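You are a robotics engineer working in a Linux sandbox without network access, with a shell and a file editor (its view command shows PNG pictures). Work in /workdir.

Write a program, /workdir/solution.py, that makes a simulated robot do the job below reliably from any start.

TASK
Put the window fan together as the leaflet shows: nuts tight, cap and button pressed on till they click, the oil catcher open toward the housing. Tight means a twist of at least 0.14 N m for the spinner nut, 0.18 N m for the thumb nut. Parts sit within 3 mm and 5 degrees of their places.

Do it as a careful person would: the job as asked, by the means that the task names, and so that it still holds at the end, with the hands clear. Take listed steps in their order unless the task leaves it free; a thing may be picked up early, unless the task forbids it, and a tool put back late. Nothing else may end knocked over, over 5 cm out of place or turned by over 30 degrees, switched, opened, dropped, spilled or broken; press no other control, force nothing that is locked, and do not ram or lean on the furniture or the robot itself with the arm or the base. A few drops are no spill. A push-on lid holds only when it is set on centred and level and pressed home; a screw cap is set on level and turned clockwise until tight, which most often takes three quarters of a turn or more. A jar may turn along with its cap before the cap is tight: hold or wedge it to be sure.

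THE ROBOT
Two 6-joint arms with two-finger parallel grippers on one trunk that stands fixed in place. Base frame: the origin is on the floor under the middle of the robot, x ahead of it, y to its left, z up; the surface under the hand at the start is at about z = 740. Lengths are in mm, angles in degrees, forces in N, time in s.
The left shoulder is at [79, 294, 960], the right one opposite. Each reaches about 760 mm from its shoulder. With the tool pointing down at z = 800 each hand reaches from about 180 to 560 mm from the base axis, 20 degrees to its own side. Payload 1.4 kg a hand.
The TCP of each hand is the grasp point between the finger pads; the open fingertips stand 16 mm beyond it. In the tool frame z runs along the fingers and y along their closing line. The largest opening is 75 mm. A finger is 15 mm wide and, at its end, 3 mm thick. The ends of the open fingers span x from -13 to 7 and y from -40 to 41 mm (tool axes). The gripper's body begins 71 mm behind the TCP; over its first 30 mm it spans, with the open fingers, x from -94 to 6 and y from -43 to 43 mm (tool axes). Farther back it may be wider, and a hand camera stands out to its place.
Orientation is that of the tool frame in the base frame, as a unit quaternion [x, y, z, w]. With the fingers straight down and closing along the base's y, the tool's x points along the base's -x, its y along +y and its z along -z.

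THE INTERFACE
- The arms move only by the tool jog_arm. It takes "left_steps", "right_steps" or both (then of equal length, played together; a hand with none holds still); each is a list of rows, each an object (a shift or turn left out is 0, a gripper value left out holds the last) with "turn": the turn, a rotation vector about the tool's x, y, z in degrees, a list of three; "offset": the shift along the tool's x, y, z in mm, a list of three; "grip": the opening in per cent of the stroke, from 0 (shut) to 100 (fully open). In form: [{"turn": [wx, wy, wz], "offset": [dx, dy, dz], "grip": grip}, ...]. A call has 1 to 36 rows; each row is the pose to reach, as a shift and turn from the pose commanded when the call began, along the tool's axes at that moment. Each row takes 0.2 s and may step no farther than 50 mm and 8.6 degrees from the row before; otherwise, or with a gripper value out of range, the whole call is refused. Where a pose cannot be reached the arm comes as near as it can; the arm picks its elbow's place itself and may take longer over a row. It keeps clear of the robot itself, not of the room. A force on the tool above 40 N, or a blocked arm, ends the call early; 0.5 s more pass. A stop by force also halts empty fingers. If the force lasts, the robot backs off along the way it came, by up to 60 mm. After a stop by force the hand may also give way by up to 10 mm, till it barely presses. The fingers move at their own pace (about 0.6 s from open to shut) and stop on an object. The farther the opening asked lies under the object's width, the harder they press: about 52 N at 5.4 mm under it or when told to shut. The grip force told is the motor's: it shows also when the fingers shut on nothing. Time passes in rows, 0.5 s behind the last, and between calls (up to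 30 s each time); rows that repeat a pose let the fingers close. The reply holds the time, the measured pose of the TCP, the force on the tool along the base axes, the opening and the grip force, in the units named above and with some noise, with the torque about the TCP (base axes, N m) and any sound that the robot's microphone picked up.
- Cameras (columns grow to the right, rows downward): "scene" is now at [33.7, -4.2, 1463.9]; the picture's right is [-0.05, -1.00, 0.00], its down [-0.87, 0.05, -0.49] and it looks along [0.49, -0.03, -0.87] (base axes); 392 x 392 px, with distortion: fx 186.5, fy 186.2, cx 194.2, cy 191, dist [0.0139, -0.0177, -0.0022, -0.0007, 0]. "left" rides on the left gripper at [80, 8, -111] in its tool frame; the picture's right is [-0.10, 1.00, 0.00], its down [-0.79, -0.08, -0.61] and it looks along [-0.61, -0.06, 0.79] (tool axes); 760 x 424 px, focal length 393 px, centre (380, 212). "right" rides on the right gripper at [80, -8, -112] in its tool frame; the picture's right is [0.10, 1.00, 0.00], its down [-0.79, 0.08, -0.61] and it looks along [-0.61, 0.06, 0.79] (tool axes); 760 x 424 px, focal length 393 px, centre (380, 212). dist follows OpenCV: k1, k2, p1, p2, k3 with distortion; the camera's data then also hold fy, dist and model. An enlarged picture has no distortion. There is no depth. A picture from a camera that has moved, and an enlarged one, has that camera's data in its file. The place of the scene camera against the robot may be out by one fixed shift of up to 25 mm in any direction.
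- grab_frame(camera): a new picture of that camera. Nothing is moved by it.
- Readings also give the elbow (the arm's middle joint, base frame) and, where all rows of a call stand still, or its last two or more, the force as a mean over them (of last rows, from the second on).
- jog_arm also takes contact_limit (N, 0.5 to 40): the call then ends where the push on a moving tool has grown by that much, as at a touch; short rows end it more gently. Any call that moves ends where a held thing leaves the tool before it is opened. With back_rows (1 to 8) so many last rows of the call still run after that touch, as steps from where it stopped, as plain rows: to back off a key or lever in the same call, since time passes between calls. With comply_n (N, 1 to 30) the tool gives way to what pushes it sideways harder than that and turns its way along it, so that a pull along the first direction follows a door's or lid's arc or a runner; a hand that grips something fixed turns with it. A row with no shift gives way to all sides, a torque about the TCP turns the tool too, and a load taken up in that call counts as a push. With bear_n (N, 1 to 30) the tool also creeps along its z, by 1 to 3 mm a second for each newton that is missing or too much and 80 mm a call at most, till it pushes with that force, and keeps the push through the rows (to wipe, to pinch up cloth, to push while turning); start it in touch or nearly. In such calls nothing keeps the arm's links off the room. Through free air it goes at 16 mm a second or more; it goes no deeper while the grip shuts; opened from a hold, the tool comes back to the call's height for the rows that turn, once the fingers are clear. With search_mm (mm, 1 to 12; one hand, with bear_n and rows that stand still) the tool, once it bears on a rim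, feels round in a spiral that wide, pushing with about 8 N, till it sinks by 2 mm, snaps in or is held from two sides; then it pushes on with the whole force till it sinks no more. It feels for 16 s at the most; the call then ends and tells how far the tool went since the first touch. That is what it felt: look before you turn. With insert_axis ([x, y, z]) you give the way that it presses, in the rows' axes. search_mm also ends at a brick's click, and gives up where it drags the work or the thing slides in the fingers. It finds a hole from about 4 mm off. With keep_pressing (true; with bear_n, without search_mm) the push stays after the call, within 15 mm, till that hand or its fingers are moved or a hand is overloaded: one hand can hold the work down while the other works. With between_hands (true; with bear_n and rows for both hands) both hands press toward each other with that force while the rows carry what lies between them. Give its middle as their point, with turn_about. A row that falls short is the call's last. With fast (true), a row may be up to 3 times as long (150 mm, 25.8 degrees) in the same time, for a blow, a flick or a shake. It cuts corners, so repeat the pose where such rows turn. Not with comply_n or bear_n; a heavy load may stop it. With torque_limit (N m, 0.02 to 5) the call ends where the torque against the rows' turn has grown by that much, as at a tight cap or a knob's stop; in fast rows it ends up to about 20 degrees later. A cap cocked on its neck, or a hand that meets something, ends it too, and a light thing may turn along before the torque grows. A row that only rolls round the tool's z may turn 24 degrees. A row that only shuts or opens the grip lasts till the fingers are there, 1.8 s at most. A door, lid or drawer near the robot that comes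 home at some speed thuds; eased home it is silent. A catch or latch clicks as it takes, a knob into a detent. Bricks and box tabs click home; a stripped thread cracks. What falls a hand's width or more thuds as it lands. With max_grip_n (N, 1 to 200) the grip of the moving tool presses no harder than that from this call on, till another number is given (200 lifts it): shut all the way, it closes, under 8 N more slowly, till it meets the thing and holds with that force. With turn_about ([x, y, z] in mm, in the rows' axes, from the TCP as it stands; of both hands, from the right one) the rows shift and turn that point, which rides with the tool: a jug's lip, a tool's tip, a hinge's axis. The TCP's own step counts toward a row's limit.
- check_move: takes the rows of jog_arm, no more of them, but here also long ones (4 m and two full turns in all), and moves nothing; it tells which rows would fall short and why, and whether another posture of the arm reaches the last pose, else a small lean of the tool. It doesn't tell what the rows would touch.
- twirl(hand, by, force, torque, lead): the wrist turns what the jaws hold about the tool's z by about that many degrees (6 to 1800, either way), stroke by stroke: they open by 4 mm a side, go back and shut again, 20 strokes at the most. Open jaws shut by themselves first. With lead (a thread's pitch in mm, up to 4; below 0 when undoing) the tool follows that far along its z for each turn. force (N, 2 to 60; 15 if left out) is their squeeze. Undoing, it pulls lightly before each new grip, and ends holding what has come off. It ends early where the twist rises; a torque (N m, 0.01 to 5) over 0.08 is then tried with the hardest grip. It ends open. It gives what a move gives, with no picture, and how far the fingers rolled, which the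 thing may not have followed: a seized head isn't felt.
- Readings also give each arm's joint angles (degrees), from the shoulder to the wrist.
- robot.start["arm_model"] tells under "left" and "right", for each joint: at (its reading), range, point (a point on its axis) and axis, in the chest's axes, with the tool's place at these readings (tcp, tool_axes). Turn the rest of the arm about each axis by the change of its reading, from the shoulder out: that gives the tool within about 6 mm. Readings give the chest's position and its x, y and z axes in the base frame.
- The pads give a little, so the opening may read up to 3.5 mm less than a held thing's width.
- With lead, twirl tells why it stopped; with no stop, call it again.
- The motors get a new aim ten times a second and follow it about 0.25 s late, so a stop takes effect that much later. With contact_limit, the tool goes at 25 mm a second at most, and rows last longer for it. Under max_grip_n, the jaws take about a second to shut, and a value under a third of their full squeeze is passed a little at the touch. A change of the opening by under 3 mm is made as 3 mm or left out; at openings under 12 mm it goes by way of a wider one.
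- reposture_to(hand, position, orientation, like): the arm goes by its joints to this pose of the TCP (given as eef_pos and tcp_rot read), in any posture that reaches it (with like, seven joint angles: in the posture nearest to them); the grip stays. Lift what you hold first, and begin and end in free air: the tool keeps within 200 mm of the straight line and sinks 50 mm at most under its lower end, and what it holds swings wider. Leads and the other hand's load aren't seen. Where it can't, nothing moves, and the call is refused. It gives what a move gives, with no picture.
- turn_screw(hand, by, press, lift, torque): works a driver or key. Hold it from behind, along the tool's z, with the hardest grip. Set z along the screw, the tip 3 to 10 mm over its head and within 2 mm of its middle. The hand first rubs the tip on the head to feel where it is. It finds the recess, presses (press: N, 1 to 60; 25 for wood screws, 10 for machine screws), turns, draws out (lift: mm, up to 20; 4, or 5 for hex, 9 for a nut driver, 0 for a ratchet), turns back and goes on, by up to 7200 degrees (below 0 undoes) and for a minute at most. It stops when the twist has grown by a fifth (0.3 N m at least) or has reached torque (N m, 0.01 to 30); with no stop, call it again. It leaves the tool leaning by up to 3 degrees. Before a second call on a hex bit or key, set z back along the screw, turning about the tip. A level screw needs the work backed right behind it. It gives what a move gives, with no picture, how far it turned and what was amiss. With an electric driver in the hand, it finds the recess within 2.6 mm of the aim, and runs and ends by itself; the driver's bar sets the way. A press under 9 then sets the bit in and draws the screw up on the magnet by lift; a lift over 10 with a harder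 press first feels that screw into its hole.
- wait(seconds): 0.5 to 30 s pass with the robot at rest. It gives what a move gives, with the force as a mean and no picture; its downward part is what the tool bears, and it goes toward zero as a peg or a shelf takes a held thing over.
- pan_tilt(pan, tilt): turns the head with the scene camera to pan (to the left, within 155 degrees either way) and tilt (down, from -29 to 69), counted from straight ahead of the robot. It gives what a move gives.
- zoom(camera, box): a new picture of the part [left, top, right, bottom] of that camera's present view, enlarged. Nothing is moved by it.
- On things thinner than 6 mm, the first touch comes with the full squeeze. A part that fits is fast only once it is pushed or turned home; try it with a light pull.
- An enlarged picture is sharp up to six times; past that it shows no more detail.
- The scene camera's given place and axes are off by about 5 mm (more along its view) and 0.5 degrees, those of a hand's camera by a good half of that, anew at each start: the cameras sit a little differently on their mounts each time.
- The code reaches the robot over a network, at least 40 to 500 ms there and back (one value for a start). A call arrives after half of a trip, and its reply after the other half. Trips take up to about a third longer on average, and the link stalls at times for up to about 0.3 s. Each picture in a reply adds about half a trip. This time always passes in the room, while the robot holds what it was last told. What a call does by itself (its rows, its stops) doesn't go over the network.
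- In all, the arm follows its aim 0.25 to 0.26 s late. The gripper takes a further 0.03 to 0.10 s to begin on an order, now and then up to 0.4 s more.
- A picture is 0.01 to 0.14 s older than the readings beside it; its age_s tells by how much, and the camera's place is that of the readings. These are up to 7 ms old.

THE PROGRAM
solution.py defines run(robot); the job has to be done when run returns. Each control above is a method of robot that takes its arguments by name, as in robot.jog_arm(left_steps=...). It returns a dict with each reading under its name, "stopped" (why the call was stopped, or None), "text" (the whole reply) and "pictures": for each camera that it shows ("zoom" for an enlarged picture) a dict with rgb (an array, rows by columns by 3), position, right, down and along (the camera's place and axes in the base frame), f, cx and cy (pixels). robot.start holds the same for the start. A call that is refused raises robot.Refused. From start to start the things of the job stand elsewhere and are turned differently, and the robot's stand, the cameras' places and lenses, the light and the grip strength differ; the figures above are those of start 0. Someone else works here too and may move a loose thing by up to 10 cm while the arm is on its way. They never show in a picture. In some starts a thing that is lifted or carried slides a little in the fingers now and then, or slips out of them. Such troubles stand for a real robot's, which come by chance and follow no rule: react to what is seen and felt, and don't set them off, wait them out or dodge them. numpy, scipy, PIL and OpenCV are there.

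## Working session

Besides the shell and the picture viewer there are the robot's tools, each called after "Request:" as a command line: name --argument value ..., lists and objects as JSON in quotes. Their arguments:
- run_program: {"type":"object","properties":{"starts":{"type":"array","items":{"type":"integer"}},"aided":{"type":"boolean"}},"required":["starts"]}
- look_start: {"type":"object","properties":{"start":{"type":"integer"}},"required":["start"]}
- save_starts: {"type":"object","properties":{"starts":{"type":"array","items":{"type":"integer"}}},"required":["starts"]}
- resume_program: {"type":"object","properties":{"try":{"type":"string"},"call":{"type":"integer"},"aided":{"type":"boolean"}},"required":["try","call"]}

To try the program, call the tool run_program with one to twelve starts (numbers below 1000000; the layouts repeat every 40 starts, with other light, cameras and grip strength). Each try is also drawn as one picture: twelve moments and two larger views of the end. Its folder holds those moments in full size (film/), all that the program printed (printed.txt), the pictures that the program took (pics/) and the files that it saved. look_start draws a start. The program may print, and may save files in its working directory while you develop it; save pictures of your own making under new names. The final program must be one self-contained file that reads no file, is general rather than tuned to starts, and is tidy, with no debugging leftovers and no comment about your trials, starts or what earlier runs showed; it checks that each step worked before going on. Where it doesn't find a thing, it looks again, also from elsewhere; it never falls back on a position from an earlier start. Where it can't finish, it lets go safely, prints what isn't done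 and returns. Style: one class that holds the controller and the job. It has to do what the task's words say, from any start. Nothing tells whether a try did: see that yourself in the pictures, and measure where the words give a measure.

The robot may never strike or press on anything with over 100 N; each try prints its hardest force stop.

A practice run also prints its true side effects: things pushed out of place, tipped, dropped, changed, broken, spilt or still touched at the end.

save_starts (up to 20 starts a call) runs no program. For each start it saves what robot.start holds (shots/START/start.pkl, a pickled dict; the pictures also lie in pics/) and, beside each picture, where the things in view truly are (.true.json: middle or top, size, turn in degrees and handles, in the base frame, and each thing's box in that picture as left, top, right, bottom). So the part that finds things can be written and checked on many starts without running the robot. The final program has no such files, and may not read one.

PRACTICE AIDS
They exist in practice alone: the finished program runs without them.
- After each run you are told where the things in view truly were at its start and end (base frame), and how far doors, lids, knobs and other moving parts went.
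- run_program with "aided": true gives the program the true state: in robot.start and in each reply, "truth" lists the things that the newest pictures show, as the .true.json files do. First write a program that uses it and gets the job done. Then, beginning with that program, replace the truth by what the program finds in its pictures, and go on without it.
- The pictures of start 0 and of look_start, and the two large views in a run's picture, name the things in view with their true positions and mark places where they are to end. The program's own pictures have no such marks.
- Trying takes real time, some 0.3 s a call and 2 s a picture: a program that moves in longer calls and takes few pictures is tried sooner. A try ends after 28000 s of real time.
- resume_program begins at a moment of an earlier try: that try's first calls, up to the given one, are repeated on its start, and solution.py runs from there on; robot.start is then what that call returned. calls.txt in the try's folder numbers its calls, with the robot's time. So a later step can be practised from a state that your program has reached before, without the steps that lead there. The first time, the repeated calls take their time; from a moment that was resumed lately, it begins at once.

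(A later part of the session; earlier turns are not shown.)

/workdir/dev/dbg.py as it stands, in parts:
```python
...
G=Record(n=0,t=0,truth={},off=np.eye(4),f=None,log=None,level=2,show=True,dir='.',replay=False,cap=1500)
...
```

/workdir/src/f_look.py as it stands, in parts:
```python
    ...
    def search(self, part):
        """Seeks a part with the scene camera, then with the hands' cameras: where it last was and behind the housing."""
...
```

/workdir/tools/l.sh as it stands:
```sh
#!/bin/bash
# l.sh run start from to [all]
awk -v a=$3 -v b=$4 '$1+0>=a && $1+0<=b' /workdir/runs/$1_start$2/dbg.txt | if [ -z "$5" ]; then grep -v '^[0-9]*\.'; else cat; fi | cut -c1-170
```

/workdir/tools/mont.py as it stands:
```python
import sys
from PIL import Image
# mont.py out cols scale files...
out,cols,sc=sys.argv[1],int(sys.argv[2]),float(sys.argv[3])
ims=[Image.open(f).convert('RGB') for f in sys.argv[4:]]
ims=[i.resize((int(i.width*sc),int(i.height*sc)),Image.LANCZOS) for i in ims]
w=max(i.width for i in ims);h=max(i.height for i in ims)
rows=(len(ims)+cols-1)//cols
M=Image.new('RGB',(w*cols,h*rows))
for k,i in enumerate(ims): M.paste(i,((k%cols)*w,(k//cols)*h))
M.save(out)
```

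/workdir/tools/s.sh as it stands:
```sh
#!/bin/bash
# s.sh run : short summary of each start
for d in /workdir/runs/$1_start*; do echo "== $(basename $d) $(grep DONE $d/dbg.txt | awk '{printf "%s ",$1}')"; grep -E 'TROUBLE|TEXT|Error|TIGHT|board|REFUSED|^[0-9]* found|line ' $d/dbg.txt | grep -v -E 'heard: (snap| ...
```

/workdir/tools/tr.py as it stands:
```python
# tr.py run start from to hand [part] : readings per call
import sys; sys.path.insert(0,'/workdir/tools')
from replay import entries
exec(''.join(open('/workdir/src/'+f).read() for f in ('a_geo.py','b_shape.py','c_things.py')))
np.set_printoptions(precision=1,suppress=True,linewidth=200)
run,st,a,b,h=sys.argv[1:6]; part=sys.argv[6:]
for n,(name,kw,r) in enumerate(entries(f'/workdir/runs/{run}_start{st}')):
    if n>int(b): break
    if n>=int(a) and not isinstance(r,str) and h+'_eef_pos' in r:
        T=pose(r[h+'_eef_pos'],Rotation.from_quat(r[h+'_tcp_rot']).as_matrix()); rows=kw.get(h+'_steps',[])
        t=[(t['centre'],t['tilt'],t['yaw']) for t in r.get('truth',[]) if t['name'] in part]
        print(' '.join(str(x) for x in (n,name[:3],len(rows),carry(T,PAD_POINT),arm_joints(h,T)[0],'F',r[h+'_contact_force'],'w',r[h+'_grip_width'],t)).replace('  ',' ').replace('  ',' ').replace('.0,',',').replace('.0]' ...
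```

```bash
cd /workdir; cp solution.py old/sol018.py; cp -r src old/src018; tools/s.sh 018 150 400 | grep -v "found\| board" | sed "s/TEXT \['stopped in row//; s/; the commanded.*//" | cut -c1-160; tools/l.sh 018 18 590 780 | grep -v "found\|watch\|way\|spin" | cut -c1-150 | head -70
```

```text
== 018_start12 168 197 241 270 414 438 608 721 752 783 924 
880 TROUBLE it doesn't go on
927 END T[1,-1,0]/0 T[0,0,0]/0 T[-1,0,0]/0 T[0,-1,0]/0 T[0,-1,0]/0 T[0,-2,0]/0 T[1,-1,-1]/0 T[-1,0,-1]/0 T[0,-2,0]/0 T[2,-1,0]/0 T[0,0,0]/0 
== 018_start14 169 275 309 340 499 523 697 852 892 937 966 
817  5 (right hand): the held thing left the tool
970 END T[-1,0,0]/0 T[-2,0,0]/0 T[2,1,0]/0 T[0,0,0]/0 T[0,0,0]/0 T[0,-1,0]/0 T[0,1,-1]/0 T[-1,0,-1]/0 T[0,-1,0]/0 T[0,-1,0]/0 T[0,0,0]/0 
== 018_start15 209 241 278 336 471 573 736 904 931 964 1008 
865  8 (right hand): the held thing left the tool
1011 END T[1,1,0]/0 T[1,0,0]/0 T[-1,2,0]/0 T[0,1,0]/0 T[0,1,0]/0 T[1,1,0]/0 T[0,1,-1]/0 T[1,0,-1]/0 T[1,1,0]/0 T[1,0,0]/0 T[0,0,0]/0 
== 018_start16 169 196 231 268 416 445 619 742 774 827 857 
182 TIGHT travel -4.52 [17.82 16.2 ]
861 END T[0,0,0]/0 T[1,-1,0]/0 T[1,-2,0]/0 T[0,1,0]/0 T[0,0,0]/0 T[1,0,0]/0 T[0,1,-1]/0 T[0,0,-1]/0 T[1,0,0]/0 T[0,0,0]/0 T[1,0,0]/0 
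== 018_start18 177 209 237 274 405 444 679 
477 TROUBLE it doesn't sit on its seat
493 TROUBLE no hand can take it as it lies
663  10 (right hand): the held thing left the tool
684 TROUBLE no hand can take it as it lies
700 TROUBLE no hand can take it as it lies
716 TROUBLE no hand can take it as it lies
742 TROUBLE it isn't to be seen
758 TROUBLE no hand can take it as it lies
774 TROUBLE no hand can take it as it lies
779 END T[-1,0,0]/0 T[-1,0,0]/0 T[1,-2,0]/0 T[0,0,0]/0 T[0,0,0]/0 T[1,-1,0]/0 T[0,1,-1]/0 T[160,172,-1]/0 T[-20,-387,-110]/0 T[28,365,0]/0 T[-10,-154,-36]/0 
== 018_start19 185 217 247 299 461 511 682 843 888 983 1014 
947 TROUBLE it doesn't sit on its seat
1032 END T[1,0,0]/0 T[2,-1,0]/0 T[1,-2,0]/0 T[1,-1,0]/0 T[1,0,0]/0 T[1,-1,0]/0 T[1,0,-1]/0 T[0,0,-1]/0 T[1,-1,0]/0 T[2,-1,0]/0 T[0,1,0]/0 
== 018_start41 169 201 237 271 420 452 620 767 810 862 894 
754  10 (right hand): the held thing left the tool
816 TROUBLE it isn't where it was
897 END T[0,-1,0]/0 T[-2,0,0]/0 T[2,-1,0]/0 T[0,0,0]/0 T[0,0,0]/0 T[0,0,0]/0 T[-1,0,-1]/0 T[0,-1,-1]/0 T[0,0,0]/0 T[0,-2,0]/0 T[0,-1,0]/0 
== 018_start42 173 202 230 255 435 470 673 843 920 953 992 
996 END T[0,0,0]/0 T[-1,0,0]/0 T[0,-1,0]/0 T[0,0,0]/0 T[0,1,0]/0 T[0,1,0]/0 T[0,0,-1]/0 T[0,0,-1]/0 T[0,1,0]/0 T[2,0,0]/0 T[0,0,0]/0 
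== 018_start47 220 247 280 320 439 463 584 748 798 832 865 
868 END T[0,0,0]/0 T[0,1,0]/0 T[-1,1,0]/0 T[0,1,0]/0 T[0,1,0]/0 T[1,0,0]/0 T[-1,2,-1]/0 T[0,1,-1]/0 T[1,0,0]/0 T[-1,-1,0]/0 T[0,-1,0]/0 
== 018_start48 185 263 294 346 524 577 786 985 1031 1066 1095 
505  5 (right hand): the held thing left the tool
765  9 (left hand): the held thing left the tool
909  11 (right hand): the held thing left the tool
971  9 (right hand): the held thing left the tool
1124 END T[0,0,0]/0 T[0,-1,0]/0 T[-2,-1,0]/0 T[0,0,0]/0 T[0,0,0]/0 T[0,0,0]/0 T[1,0,-1]/0 T[-1,0,-1]/0 T[0,0,0]/0 T[1,1,0]/0 T[-1,1,0]/0 
== 018_start50 154 181 211 237 347 373 502 644 674 719 748 
165 TIGHT travel -3.32 [14.73 16.2 ]
625  9 (right hand): the held thing left the tool
751 END T[0,-1,0]/0 T[1,-1,0]/0 T[-1,0,0]/0 T[0,-1,0]/0 T[0,-1,0]/0 T[0,-1,0]/0 T[0,0,-1]/0 T[1,0,-1]/0 T[0,-1,0]/0 T[1,-1,0]/0 T[1,0,0]/0 
== 018_start53 186 242 275 324 467 490 667 830 869 917 952 
198 TROUBLE the fingers missed it
955 END T[0,0,0]/0 T[0,-1,0]/0 T[1,-2,0]/0 T[0,1,0]/0 T[0,0,0]/0 T[1,0,0]/0 T[0,1,-1]/0 T[0,0,-1]/0 T[1,0,0]/0 T[1,-1,0]/0 T[1,0,0]/0 
643 TEXT ['stopped in row 11 (right hand): the torque grew by the amount asked; the commanded pose is now the measured one']
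650   tighten 2 0.16 0.16 T[0,1,-1]/0/-79
651   tighten 4 0.17 0.17 T[0,1,-1]/0/-80
652   tighten 6 0.33 0.33 T[0,1,-1]/0/-82
653   tighten 8 0.19 0.19 T[0,1,-1]/0/-84
654   tighten 10 0.23 0.23 T[0,1,-1]/0/-86
655   tighten 12 0.24 0.24 T[0,1,-1]/0/-87
656   tighten 14 0.34 0.34 T[0,1,-1]/0/-89
657   tighten 16 0.33 0.33 T[0,1,-1]/0/-91
658   tighten 18 0.36 0.36 T[0,1,-1]/0/-92
659   tighten 20 0.41 0.41 T[0,1,-1]/0/-93
663 TEXT ['stopped in row 10 (right hand): the held thing left the tool; the commanded pose is now the measured one']
671   tighten 2 0.33 0.33 T[0,1,-1]/0/-93
672   tighten 4 0.33 0.33 T[0,1,-1]/0/-94
673   tighten 6 0.32 0.32 T[0,1,-1]/0/-95
674   tighten 8 0.50 0.50 T[0,1,-1]/0/-97
679  seat using 0.00 0 [0. 0. 0. 0.] guard 0.94 226 [0.9 -0.1 -0.9 -0.3] part 0.94 [0.4 0.2 -0.8 -0. 0.2 0. ]
679  gap [-0.7 0.7 -0.2] 0.25 T[0,1,-1]/0/-97
679 DONE thumb nut T[0,1,-1]/0/-97 t 1309.60
679 look left 3.93 [-23. 39. 86. 19. -1. 27.]
684 inspect thumb nut 0.95 [686.8 20.7 753.7] tilt 90 dir 180 yaw 0.5 | err [ 0.1 1.2 -0.3] tilt 90 yaw 90.0
684 plan thumb nut inf direct inf pick inf place 2.52 True
684 TROUBLE no hand can take it as it lies
697 look left 3.94 [-23. 39. 86. 19. -1. 27.]
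700 inspect thumb nut 0.96 [686.7 20.6 753.6] tilt 90 dir 180 yaw 0.1 | err [ 0. 1.1 -0.4] tilt 90 yaw 90.0
700 plan thumb nut inf direct inf pick inf place 2.52 True
700 TROUBLE no hand can take it as it lies
713 look left 3.95 [-23. 39. 86. 19. -1. 27.]
716 inspect thumb nut 0.96 [687.1 20.5 754. ] tilt 90 dir 180 yaw 0.4 | err [0.4 1.1 0. ] tilt 90 yaw 90.0
716 plan thumb nut inf direct inf pick inf place 2.52 True
716 TROUBLE no hand can take it as it lies
729 look right 4.81 [30. 44. 56. 49. 10. -25.]
732 look left 4.19 [-21. 53. 56. 49. 8. 62.]
737 look right 3.69 [6. 46. 63. 52. -11. -36.]
742 TROUBLE it isn't to be seen
755 look left 3.96 [-23. 39. 86. 19. -1. 27.]
758 inspect thumb nut 0.95 [687.6 20.3 753.9] tilt 90 dir 180 yaw 0.3 | err [ 0.9 0.9 -0.1] tilt 90 yaw 90.0
758 plan thumb nut inf direct inf pick inf place 2.52 True
758 TROUBLE no hand can take it as it lies
771 look left 3.96 [-23. 39. 86. 19. -1. 27.]
774 inspect thumb nut 0.95 [686.9 20.5 753.7] tilt 90 dir 180 yaw 1.3 | err [ 0.2 1. -0.3] tilt 90 yaw 90.0
774 plan thumb nut inf direct inf pick inf place 2.52 True
774 TROUBLE no hand can take it as it lies
779 END T[-1,0,0]/0/-137 T[-1,0,0]/0/-125 T[1,-2,0]/0/-116 T[0,0,0]/0/-107 T[0,0,0]/0/-80 T[1,-1,0]/0/92 T[0,1,-1]/0/-97 T[160,172,-1]/0/-97 T[-20,-38
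```

```bash
cd /workdir && tools/l.sh 018 18 444 500 | grep -v "watch" | cut -c1-170; python3 tools/tr.py 018 18 457 475 right 'thumb nut' | cut -c1-190; ls runs/018_start18/o04[5-7]*
```

```text
444  seat using 0.84 74 [0.4 0.8 -0.4 -0.3] part 0.86 [-0.5 0. -1.5 -0.2 -0. -0. ]
444  gap [-0.9 -0.2 -0.4] 0.22 T[-1,0,0]/0/92
444 DONE fan guard T[-1,0,0]/0/92 t 891.00
444 plan thumb nut 10.19 direct 10.19 pick 1.09 place 6.46 True
444   way right [0. 0. 11.] 35 [-4. 28. 125. 14. 35. 73.] [29. 56. 51. 39. -17. -28.]
447 inspect thumb nut 0.97 [ 394.1 -388.5 759.5] tilt 0 dir 31 yaw -0.0 | err [ 2.4 -0.7 1.5] tilt 0 yaw 48.0
450  gripped 25.50 [0.6 0.7 -0.6 -0.1 0.2 0. ]
452 held thumb nut 0.97 [0.54 -0.02 1.37 -0.03 -0.48 0.08] 25.50
458  seat using 0.92 60 [1. 0.6 -0.1 -0.7] guard 0.91 278 [0.6 1.3 -0.8 -0.1] part 0.92 [0. -0. 0. -0. 0.1 0. ]
461  seat using 0.86 61 [3.6 2.8 0.7 -0.7] guard 0.92 291 [2.3 1.8 1.4 -0.1] part 0.91 [-0. 0. 0. 0. -0. -0.]
463   lower 11.29 10.50 [0.1 -0.8 10.5 -0.2 -0.1 0.1] T[2,3,12]/0/-169
464   lower 6.29 10.30 [0.1 -1.1 10.3 -0.2 -0.1 0.1] T[2,3,12]/0/-169
465   lower 4.29 10.16 [0.1 -1.5 10.2 -0.3 -0. 0.1] T[2,3,12]/0/-169
467   jiggle 8.23 [-2.3 -7.7 8.3 -1.8 0.7 0.4] T[8,7,10]/1/-169
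469   nut on 6.34 T[9,7,8]/2/-169
474  seat using 0.92 26 [0.4 1. -0.3 -0.3] guard 0.94 151 [0. 1.4 -0.5 0.2] part 0.41 [-12.3 -6.9 -9.4 1. 3.2 0.1]
477  seat using 0.91 15 [0.4 0.9 0.1 0.1] guard 0.90 139 [-0.3 1.2 -1.1 -0.2] part 0.40 [-12.1 -8.2 0.5 1.7 0.7 0.1]
477 TROUBLE it doesn't sit on its seat
490 look left 3.92 [-23. 39. 86. 19. -1. 27.]
493 inspect thumb nut 0.95 [686.7 20.8 753.7] tilt 90 dir 180 yaw -0.0 | err [-0. 1.3 -0.3] tilt 90 yaw 90.0
493 plan thumb nut inf direct inf pick inf place 6.46 True
493 TROUBLE no hand can take it as it lies
459 jog 5 [570.2 16.6 891.3] [ 28.8 56.4 44.4 44.8 -17.2 -28.3] F [4.3, 2.6, 1.2] w 25.5 [([455, -347, 758], 0, 167.0), ([570, 8, 875], 0, -169.0)]
462 jog 4 [571.3 19. 888.2] [ 29. 57.2 43.6 44.8 -17. -28.3] F [-2.7, -1.8, -1.4] w 25.5 [([455, -347, 758], 0, 167.0), ([572, 9, 872], 0, -169.0)]
463 jog 4 [572.2 19.8 882.5] [ 29. 57.5 44.5 43.5 -17.1 -28.3] F [-1.9, -1.9, 0.1] w 25.5 [([455, -347, 758], 0, 167.0), ([573, 10, 867], 0, -169.0)]
464 jog 4 [572.3 20.1 882.3] [ 29. 57.6 44.4 43.6 -17.1 -28.2] F [-2.2, -0.4, 0.4] w 25.5 [([455, -347, 758], 0, 167.0), ([573, 10, 867], 0, -169.0)]
465 jog 3 [572.8 20.2 882.4] [ 29. 57.5 44.5 43.4 -17. -28.2] F [0.2, -0.5, 0.7] w 25.5 [([455, -347, 758], 0, 167.0), ([573, 10, 867], 0, -169.0)]
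466 jog 3 [572.7 20.3 882.4] [ 29. 57.5 44.5 43.4 -17. -28.2] F [-2.5, -1.8, 0.9] w 25.5 [([455, -347, 758], 0, 167.0), ([573, 10, 867], 0, -169.0)]
467 jog 14 [579.2 21.8 881.7] [ 28.8 57.4 45.7 40.7 -17.2 -28.6] F [1, 1.3, -0.7] w 25.5 [([455, -347, 758], 0, 167.0), ([579, 14, 865], 1, -169.0)]
468 jog 4 [578.3 23.3 879.5] [ 28.9 57.4 46.2 40.2 -17.3 -28.4] F [3.2, 1.3, 3.5] w 25.5 [([455, -347, 758], 0, 167.0), ([579, 14, 863], 1, -169.0)]
469 jog 14 [579.1 22.5 879.8] [ 28.9 57.1 46.8 39.7 -17. -28.4] F [1.8, 0.7, 1.4] w 25.5 [([455, -347, 758], 0, 167.0), ([580, 14, 863], 2, -169.0)]
470 jog 2 [579.2 22.9 880.2] [ 28.9 57. 46.8 39.5 -17.1 -28.5] F [-0.8, -0.9, -0.9] w 25.5 [([455, -347, 758], 0, 167.0), ([580, 14, 863], 2, -169.0)]
471 jog 3 [579.4 22.7 880.3] [ 28.9 57.1 46.8 39.6 -17.1 -28.5] F [0, -0.3, 0.4] w 35.4 [([455, -347, 758], 0, 167.0), ([702, 18, 754], 90, 90.0)]
472 jog 7 [579.6 22.4 907.5] [ 28.9 57.1 40.7 45.3 -17.1 -28.6] F [-2.8, -2, -0.5] w 35.4 [([455, -347, 758], 0, 167.0), ([702, 17, 754], 90, 90.0)]
475 jog 8 [575.4 23.8 911.7] [33.6 52.6 48.7 38.6 6. 4. ] F [-2.1, -0.7, -1.8] w 35.4 [([455, -347, 758], 0, 167.0), ([702, 17, 754], 90, 90.0)]
runs/018_start18/o0452_held.jpg
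runs/018_start18/o0453_flat.jpg
runs/018_start18/o0458_seat0.jpg
runs/018_start18/o0458_seat1.jpg
runs/018_start18/o0461_seat0.jpg
runs/018_start18/o0461_seat1.jpg
runs/018_start18/o0474_seat0.jpg
runs/018_start18/o0474_seat1.jpg
runs/018_start18/o0477_seat0.jpg
runs/018_start18/o0477_seat1.jpg
```

```bash
cd /workdir && python3 tools/mont.py tmp/m.png 2 1.0 runs/018_start18/o0458_seat0.jpg runs/018_start18/o0458_seat1.jpg runs/018_start18/o0461_seat0.jpg runs/018_start18/o0461_seat1.jpg; grep -h -B1 "lower" runs/01[78]*/dbg.txt >/dev/null; python3 - <<'EOF'
import re,glob
import numpy as np
# thumb nuts: seat estimates, first contact truth, lateral reading at the end
for d in sorted(glob.glob('/workdir/runs/01[78]_start*')):
    done=0; cur=[]
    for l in open(d+'/dbg.txt'):
        if ' DONE ' in l: done+=1; cur=[]
        if done in(6,7):
            if ' seat ' in l: m=re.findall(r'(\d+) \[(.*?)\]',l); cur.append('H%s[%s]G[%s]'%(m[0][0],' '.join(m[0][1].split()[:3]),' '.join(m[1][1].split()[:3])))
            if ' lower ' in l or ' jiggle ' in l:
                v=np.array(re.search(r'\[(.*?)\]',l)[1].split(),float); cur.append(('j' if 'jiggle' in l else '')+'%.1f'%np.hypot(*v[:2])+(l.split()[-1].split('/')[0] if 'H' in cur[-1] else ''))
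            if 'nut on' in l: print(d[-7:].replace('start','').replace('tart',''),*cur,l.split()[-1].split('/')[0])
EOF
```

```text
10 H139[0.6 -0.6 -0.3]G[1.3 -0.3 -0.9] H105[0.4 -0.6 -0.6]G[1.3 -0.2 -0.8] 0.2T[0,-1,10] 0.4 T[0,-1,5]
10 H97[0.8 0.2 0.1]G[1.3 0.1 -0.5] H86[0.2 0.5 -0.5]G[0.9 0.4 -1.1] 1.6T[-1,1,15] 0.9 T[0,0,5]
11 H60[0.2 -1.1 -0.3]G[-0.2 -0.1 -1.] H64[0.1 -0.5 -0.6]G[-0.3 0.4 -1.2] 0.3T[-1,1,7] T[-1,1,5]
11 H238[0.4 -0.7 -0.4]G[1. -1.1 -1.2] H203[0.3 -0.3 -0.1]G[0.9 -0.8 -0.9] 0.8T[0,1,11] 0.7 T[-1,1,5]
15 H53[-1. -0.8 -0.6]G[0.2 0.7 -1.4] H55[-1.8 -1.2 -1.]G[-0.3 0.7 -2.1] 2.0T[1,-1,9] 2.3 T[1,-1,5]
15 H350[0.5 -0.9 0.1]G[1.3 -1. -1.] H331[0.2 -0.1 -0.1]G[1.1 -0.2 -1.1] 0.7T[0,1,12] 0.6 0.8 T[1,0,5]
17 H59[1.1 0.3 -0.1]G[1.9 0.3 -0.8] H65[0.9 0.8 -0.2]G[1.6 0.5 -0.6] 0.5T[0,-1,8] T[0,-1,5]
17 H252[-0.2 -0.6 -0.5]G[0.2 -1.2 -1.2] H203[-0.1 -0.2 -0.1]G[0.3 -1.1 -0.9] 0.4T[-1,1,10] 0.1 T[-1,1,5]
_3 H77[0.4 -0.2 -0.3]G[0.7 0.1 -0.5] H85[0.9 0.2 -0.]G[0.8 0.3 -1.] 2.3T[-1,3,12] 1.0 0.8 j1.3 T[0,0,5]
_3 H308[-1.2 -1.5 -0.5]G[-0.6 -1.7 -1.] H277[-0.9 -0.4 0.1]G[-0.3 -1. -0.7] 0.8T[-2,2,11] 0.3 T[0,1,5]
_4 H73[-0.4 -0.8 -0.7]G[-0.4 0.3 -1.] H71[0.1 0.1 0.9]G[-0.1 1. -0.4] 0.6T[1,0,15] 1.3 0.8 T[1,0,5]
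_4 H296[0.5 -0.6 0.1]G[0.9 -1.2 -0.8] H295[0.1 -0.4 -0.1]G[0.5 -1. -1.1] 1.3T[0,2,12] 0.4 0.5 T[0,0,5]
_6 H79[0. 0.1 -0.4]G[0. 0.6 -0.8] H76[0.3 0.4 -0.4]G[0.2 0.8 -0.8] 0.7T[1,1,11] 0.6 0.7 T[0,1,5]
_6 H331[-0.2 -1. 0.1]G[-0.8 -0.6 -0.8] H294[0.1 -0.7 -0.2]G[-0.5 -0.4 -1.1] 0.9T[-1,0,11] 1.1 1.3 T[-1,0,5]
_7 H148[0.3 -0.6 -0.4]G[0.8 0.1 -0.6] H123[-0.2 0. -0.3]G[0.3 0.6 -0.5] 0.4T[-1,-1,8] 0.2 T[0,-1,5]
_7 H98[1.2 0. -0.6]G[1.7 0.2 -1.3] H90[0.3 0.7 -0.7]G[0.9 0.7 -1.2] 0.5T[-1,1,11] 0.3 j0.7 T[0,1,5]
_9 H58[-0.9 -2.4 -0.6]G[0.1 -0.4 -2.] H58[-0.2 0.4 0.8]G[0.1 0.3 -1.] 2.5T[-3,0,12] 0.6 T[0,1,5]
_9 H248[0.1 -0.5 -0.2]G[0.1 -0.1 -1.] H220[0.2 -0.6 -0.2]G[0.4 0.1 -0.9] 0.5T[0,-1,9] 0.4 T[1,-1,5]
12 H59[-1. -1.3 -0.4]G[-0.9 -0.8 -1.5] H63[-0.4 -0. 0.8]G[-0.9 -0.8 -1.1] 1.2T[2,-1,15] 0.4 T[1,-1,5]
12 H211[0.2 -0.2 0.1]G[0.2 -1.4 -0.8] H188[-0. -0.4 -0.1]G[0. -1.1 -1.] 1.0T[0,0,11] 0.4 T[-1,0,5]
14 H73[0. 0. 0.6]G[-0.7 0.3 -0.6] H75[0.7 0.5 0.3]G[-0.3 0.7 -0.6] 2.2T[-1,3,12] 1.5 1.3 j1.0 T[0,0,8]
14 H294[-0.1 -0.4 -0.3]G[0. -1.2 -1.3] H281[0. -0.3 -0.4]G[0.2 -0.9 -1.2] 1.1T[-1,-1,8] T[-1,0,5]
15 H53[-1. -1.2 -0.4]G[0.4 -0.1 -1.3] H58[-0.9 0.2 0.2]G[0.1 0.4 -1.4] 0.9T[0,1,16] 0.5 T[0,1,5]
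15 H320[0.4 -0.6 0.4]G[1.2 -0.8 -0.7] H295[0.4 -0.2 0.2]G[1.2 -0.3 -0.9] 2.2T[3,0,12] 2.2 j9.2 H300[0.3 -1. 0.1]G[1.2 -1.2 -0.9] 0.4T[0,0,12] 0.5 T[0,0,5]
16 H66[1.8 0.2 -0.2]G[0.8 -0.7 0.2] H62[-0.2 -0.6 -0.2]G[0.5 -0.8 -1.] 0.9T[0,0,10] 0.8 T[0,1,5]
16 H248[0.7 -0.7 0.2]G[1.1 -1.5 -0.8] H233[-0.2 -0.5 -0.1]G[0.3 -1.2 -1.1] 1.4T[1,1,12] 0.9 0.7 T[0,0,5]
18 H60[1. 0.6 -0.1]G[0.6 1.3 -0.8] H61[3.6 2.8 0.7]G[2.3 1.8 1.4] 0.8T[2,3,12] 1.1 1.5 j8.0 T[9,7,8]
18 H60[1. 0.6 -0.1]G[0.6 1.3 -0.8] H61[3.6 2.8 0.7]G[2.3 1.8 1.4] 0.8T[2,3,12] 1.1 1.5 j8.0 H26[0.4 1. -0.3]G[0. 1.4 -0.5] H15[0.4 0.9 0.1]G[-0.3 1.2 -1.1] H61[1.1 0.8 -0.4]G[0.4 0.9 -0.6] H59[0.6 0.4 -0.6]G[0.1 1. -1.1] 0.6T[-1,0,11] 0.8 T[-1,1,5]
19 H56[-0.9 -0.9 -0.3]G[0.9 -0.9 -1.4] H60[-0.1 0. -0.]G[0.8 -0.3 -1.6] 0.6T[0,-1,14] 0.9 T[1,0,5]
19 H313[0.2 -0.2 -0.1]G[0.7 -0.7 -0.9] H301[-0.2 0.6 0.3]G[0.2 -0.2 -0.8] 2.3T[0,3,12] 2.5 j6.0 H287[-0.5 0.8 -0.1]G[-0.1 0.1 -1.3] 0.6T[0,0,10] 0.6 T[0,0,5]
41 H57[-0.3 -1.3 -0.6]G[-0.4 0.2 -1.5] H53[0.1 0. 0.1]G[-0.7 0.1 -1.7] 0.4T[1,-2,7] T[2,-2,5]
41 H246[1.1 -1.1 -0.2]G[0.6 -0.7 -0.9] H199[0.8 -0.6 -0.1]G[0.3 -0.2 -0.8] 0.4T[1,-1,5] T[1,-1,5]
42 H74[0.8 -1.3 -0.1]G[-0.1 -0.9 -0.2] H69[0.8 -0.3 -0.2]G[0.1 0.1 -0.7] 0.7T[2,0,11] 0.5 T[0,0,5]
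42 H280[0.8 -0.3 -0.1]G[0.5 -0.9 -1.] H252[0.6 0.4 -0.3]G[0.3 0. -1.2] 0.7T[0,1,10] 0.1 T[0,0,5]
47 H132[0.6 -0.4 0.3]G[1.1 -0.8 -0.3] H119[0.1 -0.2 -0.1]G[0.7 -0.5 -0.6] 0.7T[0,2,11] 0.2 T[-1,1,5]
47 H87[0.2 0.5 -0.]G[0.6 -0.2 -0.4] H73[0.3 0.5 -0.1]G[0.7 -0.1 -0.4] 0.6T[1,0,11] 0.8 0.9 T[0,0,5]
48 H89[1.2 0.4 0.3]G[1.5 1. -1.1] H102[1.2 0.4 -0.4]G[1.4 0.8 -1.6] 0.6T[0,0,5] T[0,0,5]
48 H308[0. -1.3 -0.5]G[0.4 -0.6 -1.2] H286[0.1 -0.5 -0.2]G[0.3 -0.2 -1.] 0.4T[0,1,11] 0.8 T[0,0,5]
50 H134[0.5 -1.4 -0.4]G[0.4 -2.3 -1.1] H110[0.2 -0.6 -0.7]G[0.2 -1.4 -0.9] 0.7T[0,0,10] 0.9 T[-1,0,5]
50 H94[0.6 -0.5 -0.2]G[0.8 -1.4 -0.5] H69[0.2 0.4 -0.8]G[0.3 -1. -1.2] 0.8T[2,1,11] 0.9 0.8 T[1,0,5]
53 H61[-0.4 -0.6 -0.4]G[0.3 -0.8 -1.1] H64[-0.2 -0.5 -0.9]G[0.3 -1. -1.3] 1.5T[1,-1,13] j4.3 H57[-0. 0. 0.6]G[0.2 -1.2 -1.1] 2.2T[2,0,11] T[0,2,7]
53 H233[0.6 -0.8 0.1]G[1.2 -1.9 -0.7] H206[0.5 -0.5 -0.1]G[1.1 -1.2 -1.] 0.3T[1,0,10] 0.5 0.6 T[1,0,5]
```

View /workdir/tmp/m.png

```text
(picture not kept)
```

```bash
cd /workdir && python3 - <<'EOF'
import re,glob
import numpy as np
out={}
for d in sorted(glob.glob('/workdir/runs/01[78]_start*')):
    last=None
    for l in open(d+'/dbg.txt'):
        if ' lower ' in l or ' jiggle ' in l: last=np.array(re.search(r'\[(.*?)\]',l)[1].split(),float)
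        if ' DONE ' in l: out.setdefault(' '.join(l.split()[2:4]),[]).append(round(float(np.hypot(*last[:2])),1))
for k,v in out.items(): print(k,sorted(v)[::-1][:8])
EOF
tools/l.sh 018 12 783 924 | grep -v "found\|watch" | sed 's/seat using/H/; s/ guard.*part/ P/' | cut -c1-130
```

```text
brass spacer [2.0, 1.2, 1.1, 0.9, 0.9, 0.9, 0.8, 0.8]
grease ring [1.7, 1.6, 1.6, 1.5, 1.3, 1.2, 1.2, 1.2]
fan wheel [2.2, 1.1, 1.0, 0.9, 0.8, 0.8, 0.7, 0.7]
red washer [1.7, 1.5, 1.4, 1.1, 1.1, 1.1, 0.9, 0.9]
spinner nut [2.5, 0.8, 0.7, 0.7, 0.7, 0.7, 0.6, 0.5]
fan guard [1.8, 1.8, 1.4, 1.4, 1.3, 1.2, 1.1, 0.9]
thumb nut [2.3, 2.2, 1.3, 1.3, 1.1, 1.0, 0.9, 0.9]
guard cap [2.4, 1.8, 1.7, 1.7, 1.1, 1.0, 1.0, 0.7]
oil catcher [1.7, 1.7, 1.5, 1.5, 1.3, 1.1, 1.0, 0.9]
speed button [1.6, 1.2, 1.1, 1.0, 1.0, 0.7, 0.6, 0.6]
783  H 0.79 358 [0.8 -0.6 -0.9 -0.1] P 0.92 [0.7 -0.1 0.1 0.6 0.2 0.1]
783  gap [0.4 -0.7 0.9] 0.59 T[2,-1,0]/0/-92
783 DONE oil catcher T[2,-1,0]/0/-92 t 1812.20
783 plan speed button 4.08 direct 4.08 pick 1.14 place 2.68 True
783   way right [0. 0. 9.] 0 [-1. 43. 97. 40. -2. 68.] [39. 28. 115. 37. -2. -90.]
789 inspect speed button 0.94 [ 443.4 -256.3 760.2] tilt 0 dir 102 yaw -0.0 | err [-0. 0. 0.2] tilt 0 yaw 84.0
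793  gripped 23.80 [0.7 -1.2 0.7 0.2 0.1 0.1]
795 held speed button 0.90 [0.16 0.13 -0.02 -0.02 0.16 -0. ] 23.80
800  H 0.83 123 [0.5 -0.4 0.2 -0.3] P 0.79 [-0. -0. 0. 0.2 -0.2 -0.1]
803  H 0.91 75 [0.3 -0.1 0.4 -0.1] P 0.82 [0. -0. 0. -0.1 0.1 0.1]
809   lower 8.20 10.67 [0.1 0.6 10.7 -0. 0.1 -0.1] T[0,0,11]/0/-77
810   lower 5 9.30 [-0.8 0.3 9.3 -0.1 0.3 -0. ] T[1,1,9]/1/-77
811   lower 3 9.10 [-0.8 0.3 9.1 -0.1 0.3 -0. ] T[1,1,9]/0/-77
813   jiggle 8.68 [-0.2 0.5 8.7 -0.1 0.3 -0.2] T[0,1,9]/1/-77
816  H 0.87 75 [0.3 -0.7 0.4 -0.1] P 0.77 [-0. 0. 0. 0. -0.1 -0. ]
821   lower 7.89 10.84 [-2.5 -1.6 10.8 -0.2 0.8 0.2] T[2,3,11]/1/-76
822   lower 5 10.66 [-2.6 -1.8 10.7 -0.2 0.8 0.2] T[2,3,11]/1/-76
824   jiggle 11.12 [-5.8 -1.4 11.1 -0.1 1.4 0.1] T[6,2,11]/2/-77
827  H 0.86 66 [0.1 -0. 0.8 -0.1] P 0.80 [-0. -0. 0. 0. 0.1 -0. ]
830   lower 9.94 10.42 [0. 0.6 10.4 -0.1 0.1 -0.2] T[2,-2,11]/0/-77
831   lower 5 10.12 [0. 0.6 10.1 -0.1 0.1 -0.2] T[2,-2,11]/0/-77
833   jiggle 10.65 [-6.1 -0.4 10.7 -0.1 1.5 -0.3] T[7,1,11]/2/-77
836  H 0.77 68 [-0. -0.4 0.5 0.1] P 0.81 [-0. 0. 0. -0.1 -0.1 0. ]
841   lower 8.26 11.40 [-2.1 -0.6 11.4 -0.2 0.2 -0.2] T[0,4,11]/0/-77
842   lower 5 10.57 [-2.1 -1.9 10.6 -0.3 0.4 -0.1] T[0,5,11]/0/-77
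844   jiggle 10.19 [-4.1 -1.2 10.2 -0.4 0.9 -0.1] T[3,4,11]/1/-77
847  H 0.85 79 [-0.4 0.2 0.5 0. ] P 0.80 [-0. 0. 0. 0.1 0. -0. ]
850   lower 8.93 10.69 [0.6 0.1 10.7 0.1 -0.4 0.1] T[-3,-1,11]/1/-76
851   lower 5 10.41 [0.6 -0.2 10.4 0.1 -0.3 0.2] T[-3,0,11]/1/-76
853   jiggle 10.76 [-4.7 -1.2 10.8 -0.1 0.8 0.1] T[3,1,11]/1/-77
856  H 0.88 77 [-0.1 -0.7 0.2 -0.2] P 0.81 [-0. -0. 0. -0. 0. 0.]
859   lower 9.18 11.06 [-1.7 -0.7 11.1 -0.3 0.3 -0.2] T[3,3,11]/0/-77
860   lower 5 10.75 [-1.6 -0.9 10.8 -0.1 0.3 -0.1] T[3,3,11]/0/-77
862   jiggle 10.30 [-1.8 -0.4 10.3 -0. 0.4 -0.1] T[3,2,11]/0/-77
865  H 0.88 64 [0.1 -0.4 0.7 -0.1] P 0.79 [0. -0. 0. -0. -0. 0.]
868   lower 9.24 10.49 [-0.3 -1.1 10.5 -0.1 0.2 0.2] T[3,-2,11]/0/-76
869   lower 5 10.39 [-0.3 -1.1 10.4 -0.1 0.2 0.2] T[3,-2,11]/0/-76
871   jiggle 10.27 [-2.6 -1.8 10.3 -0.3 0.8 0.1] T[5,-1,11]/1/-76
874  H 0.80 67 [-0.2 -0.2 0.2 0.2] P 0.77 [-0. 0. 0. 0. -0.1 -0. ]
877   lower 9.71 10.74 [1.8 -0.2 10.7 -0. -0.2 -0. ] T[-5,4,11]/0/-76
878   lower 5 10.44 [1.8 -0.2 10.4 -0. -0.2 -0. ] T[-5,4,11]/0/-76
880   jiggle 10.79 [-4.4 -0.5 10.8 0. 1.2 -0.1] T[1,6,11]/1/-76
880 TROUBLE it doesn't go on
889 plan speed button 4.04 direct 4.04 pick 1.16 place 2.68 True
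889   way right [0. 0. 9.] 0 [3. 47. 88. 44. -2. 22.] [39. 28. 115. 37. -2. -90.]
892 inspect speed button 0.95 [ 444. -256.1 760. ] tilt 0 dir 93 yaw 0.2 | err [-0.5 -0.7 0. ] tilt 0 yaw 85.0
899  gripped 23.40 [-0.2 -0.3 1.7 0. 0.1 -0. ]
901 held speed button 0.89 [-0.48 0.12 -0.5 0.05 -0.03 -0.03] 23.40
906  H 0.87 137 [-0.1 -0.8 -0.1 -0.2] P 0.76 [-0. -0. 0. 0. -0.1 -0. ]
909  H 0.83 69 [-0.3 -0.2 0.2 0.1] P 0.77 [0. 0. 0. -0. 0.2 0. ]
915   lower 7.04 9.83 [0.1 0.9 9.8 0.2 -0. 0. ] T[-1,0,10]/0/-126
916   lower 5 8.07 [-0.2 0. 8.1 0. 0. 0. ] T[0,1,8]/0/-126
917   lower 3 5.94 [-0.3 -0.2 5.9 0.1 -0. 0.1] T[0,1,6]/0/-126
918   press 8 [-1.2 1.2 5. -0.7 -0.4 -0.6] [-0.7, -0.4, 4.6]
919 TEXT ['heard: snap']
919   press 16 [-1.2 1. 7.3 -0.5 -0.4 -0.6] [-1.0, 0.0, 17.1]
924  H 0.91 73 [-0.8 -0.7 0.5 0. ] P 0.79 [-0.3 -0.5 0.4 -0.2 -0.2 0. ]
924  gap [-0. 0. -0.1] 0.36 T[0,0,0]/0/-126
924 DONE speed button T[0,0,0]/0/-126 t 2101.40
```

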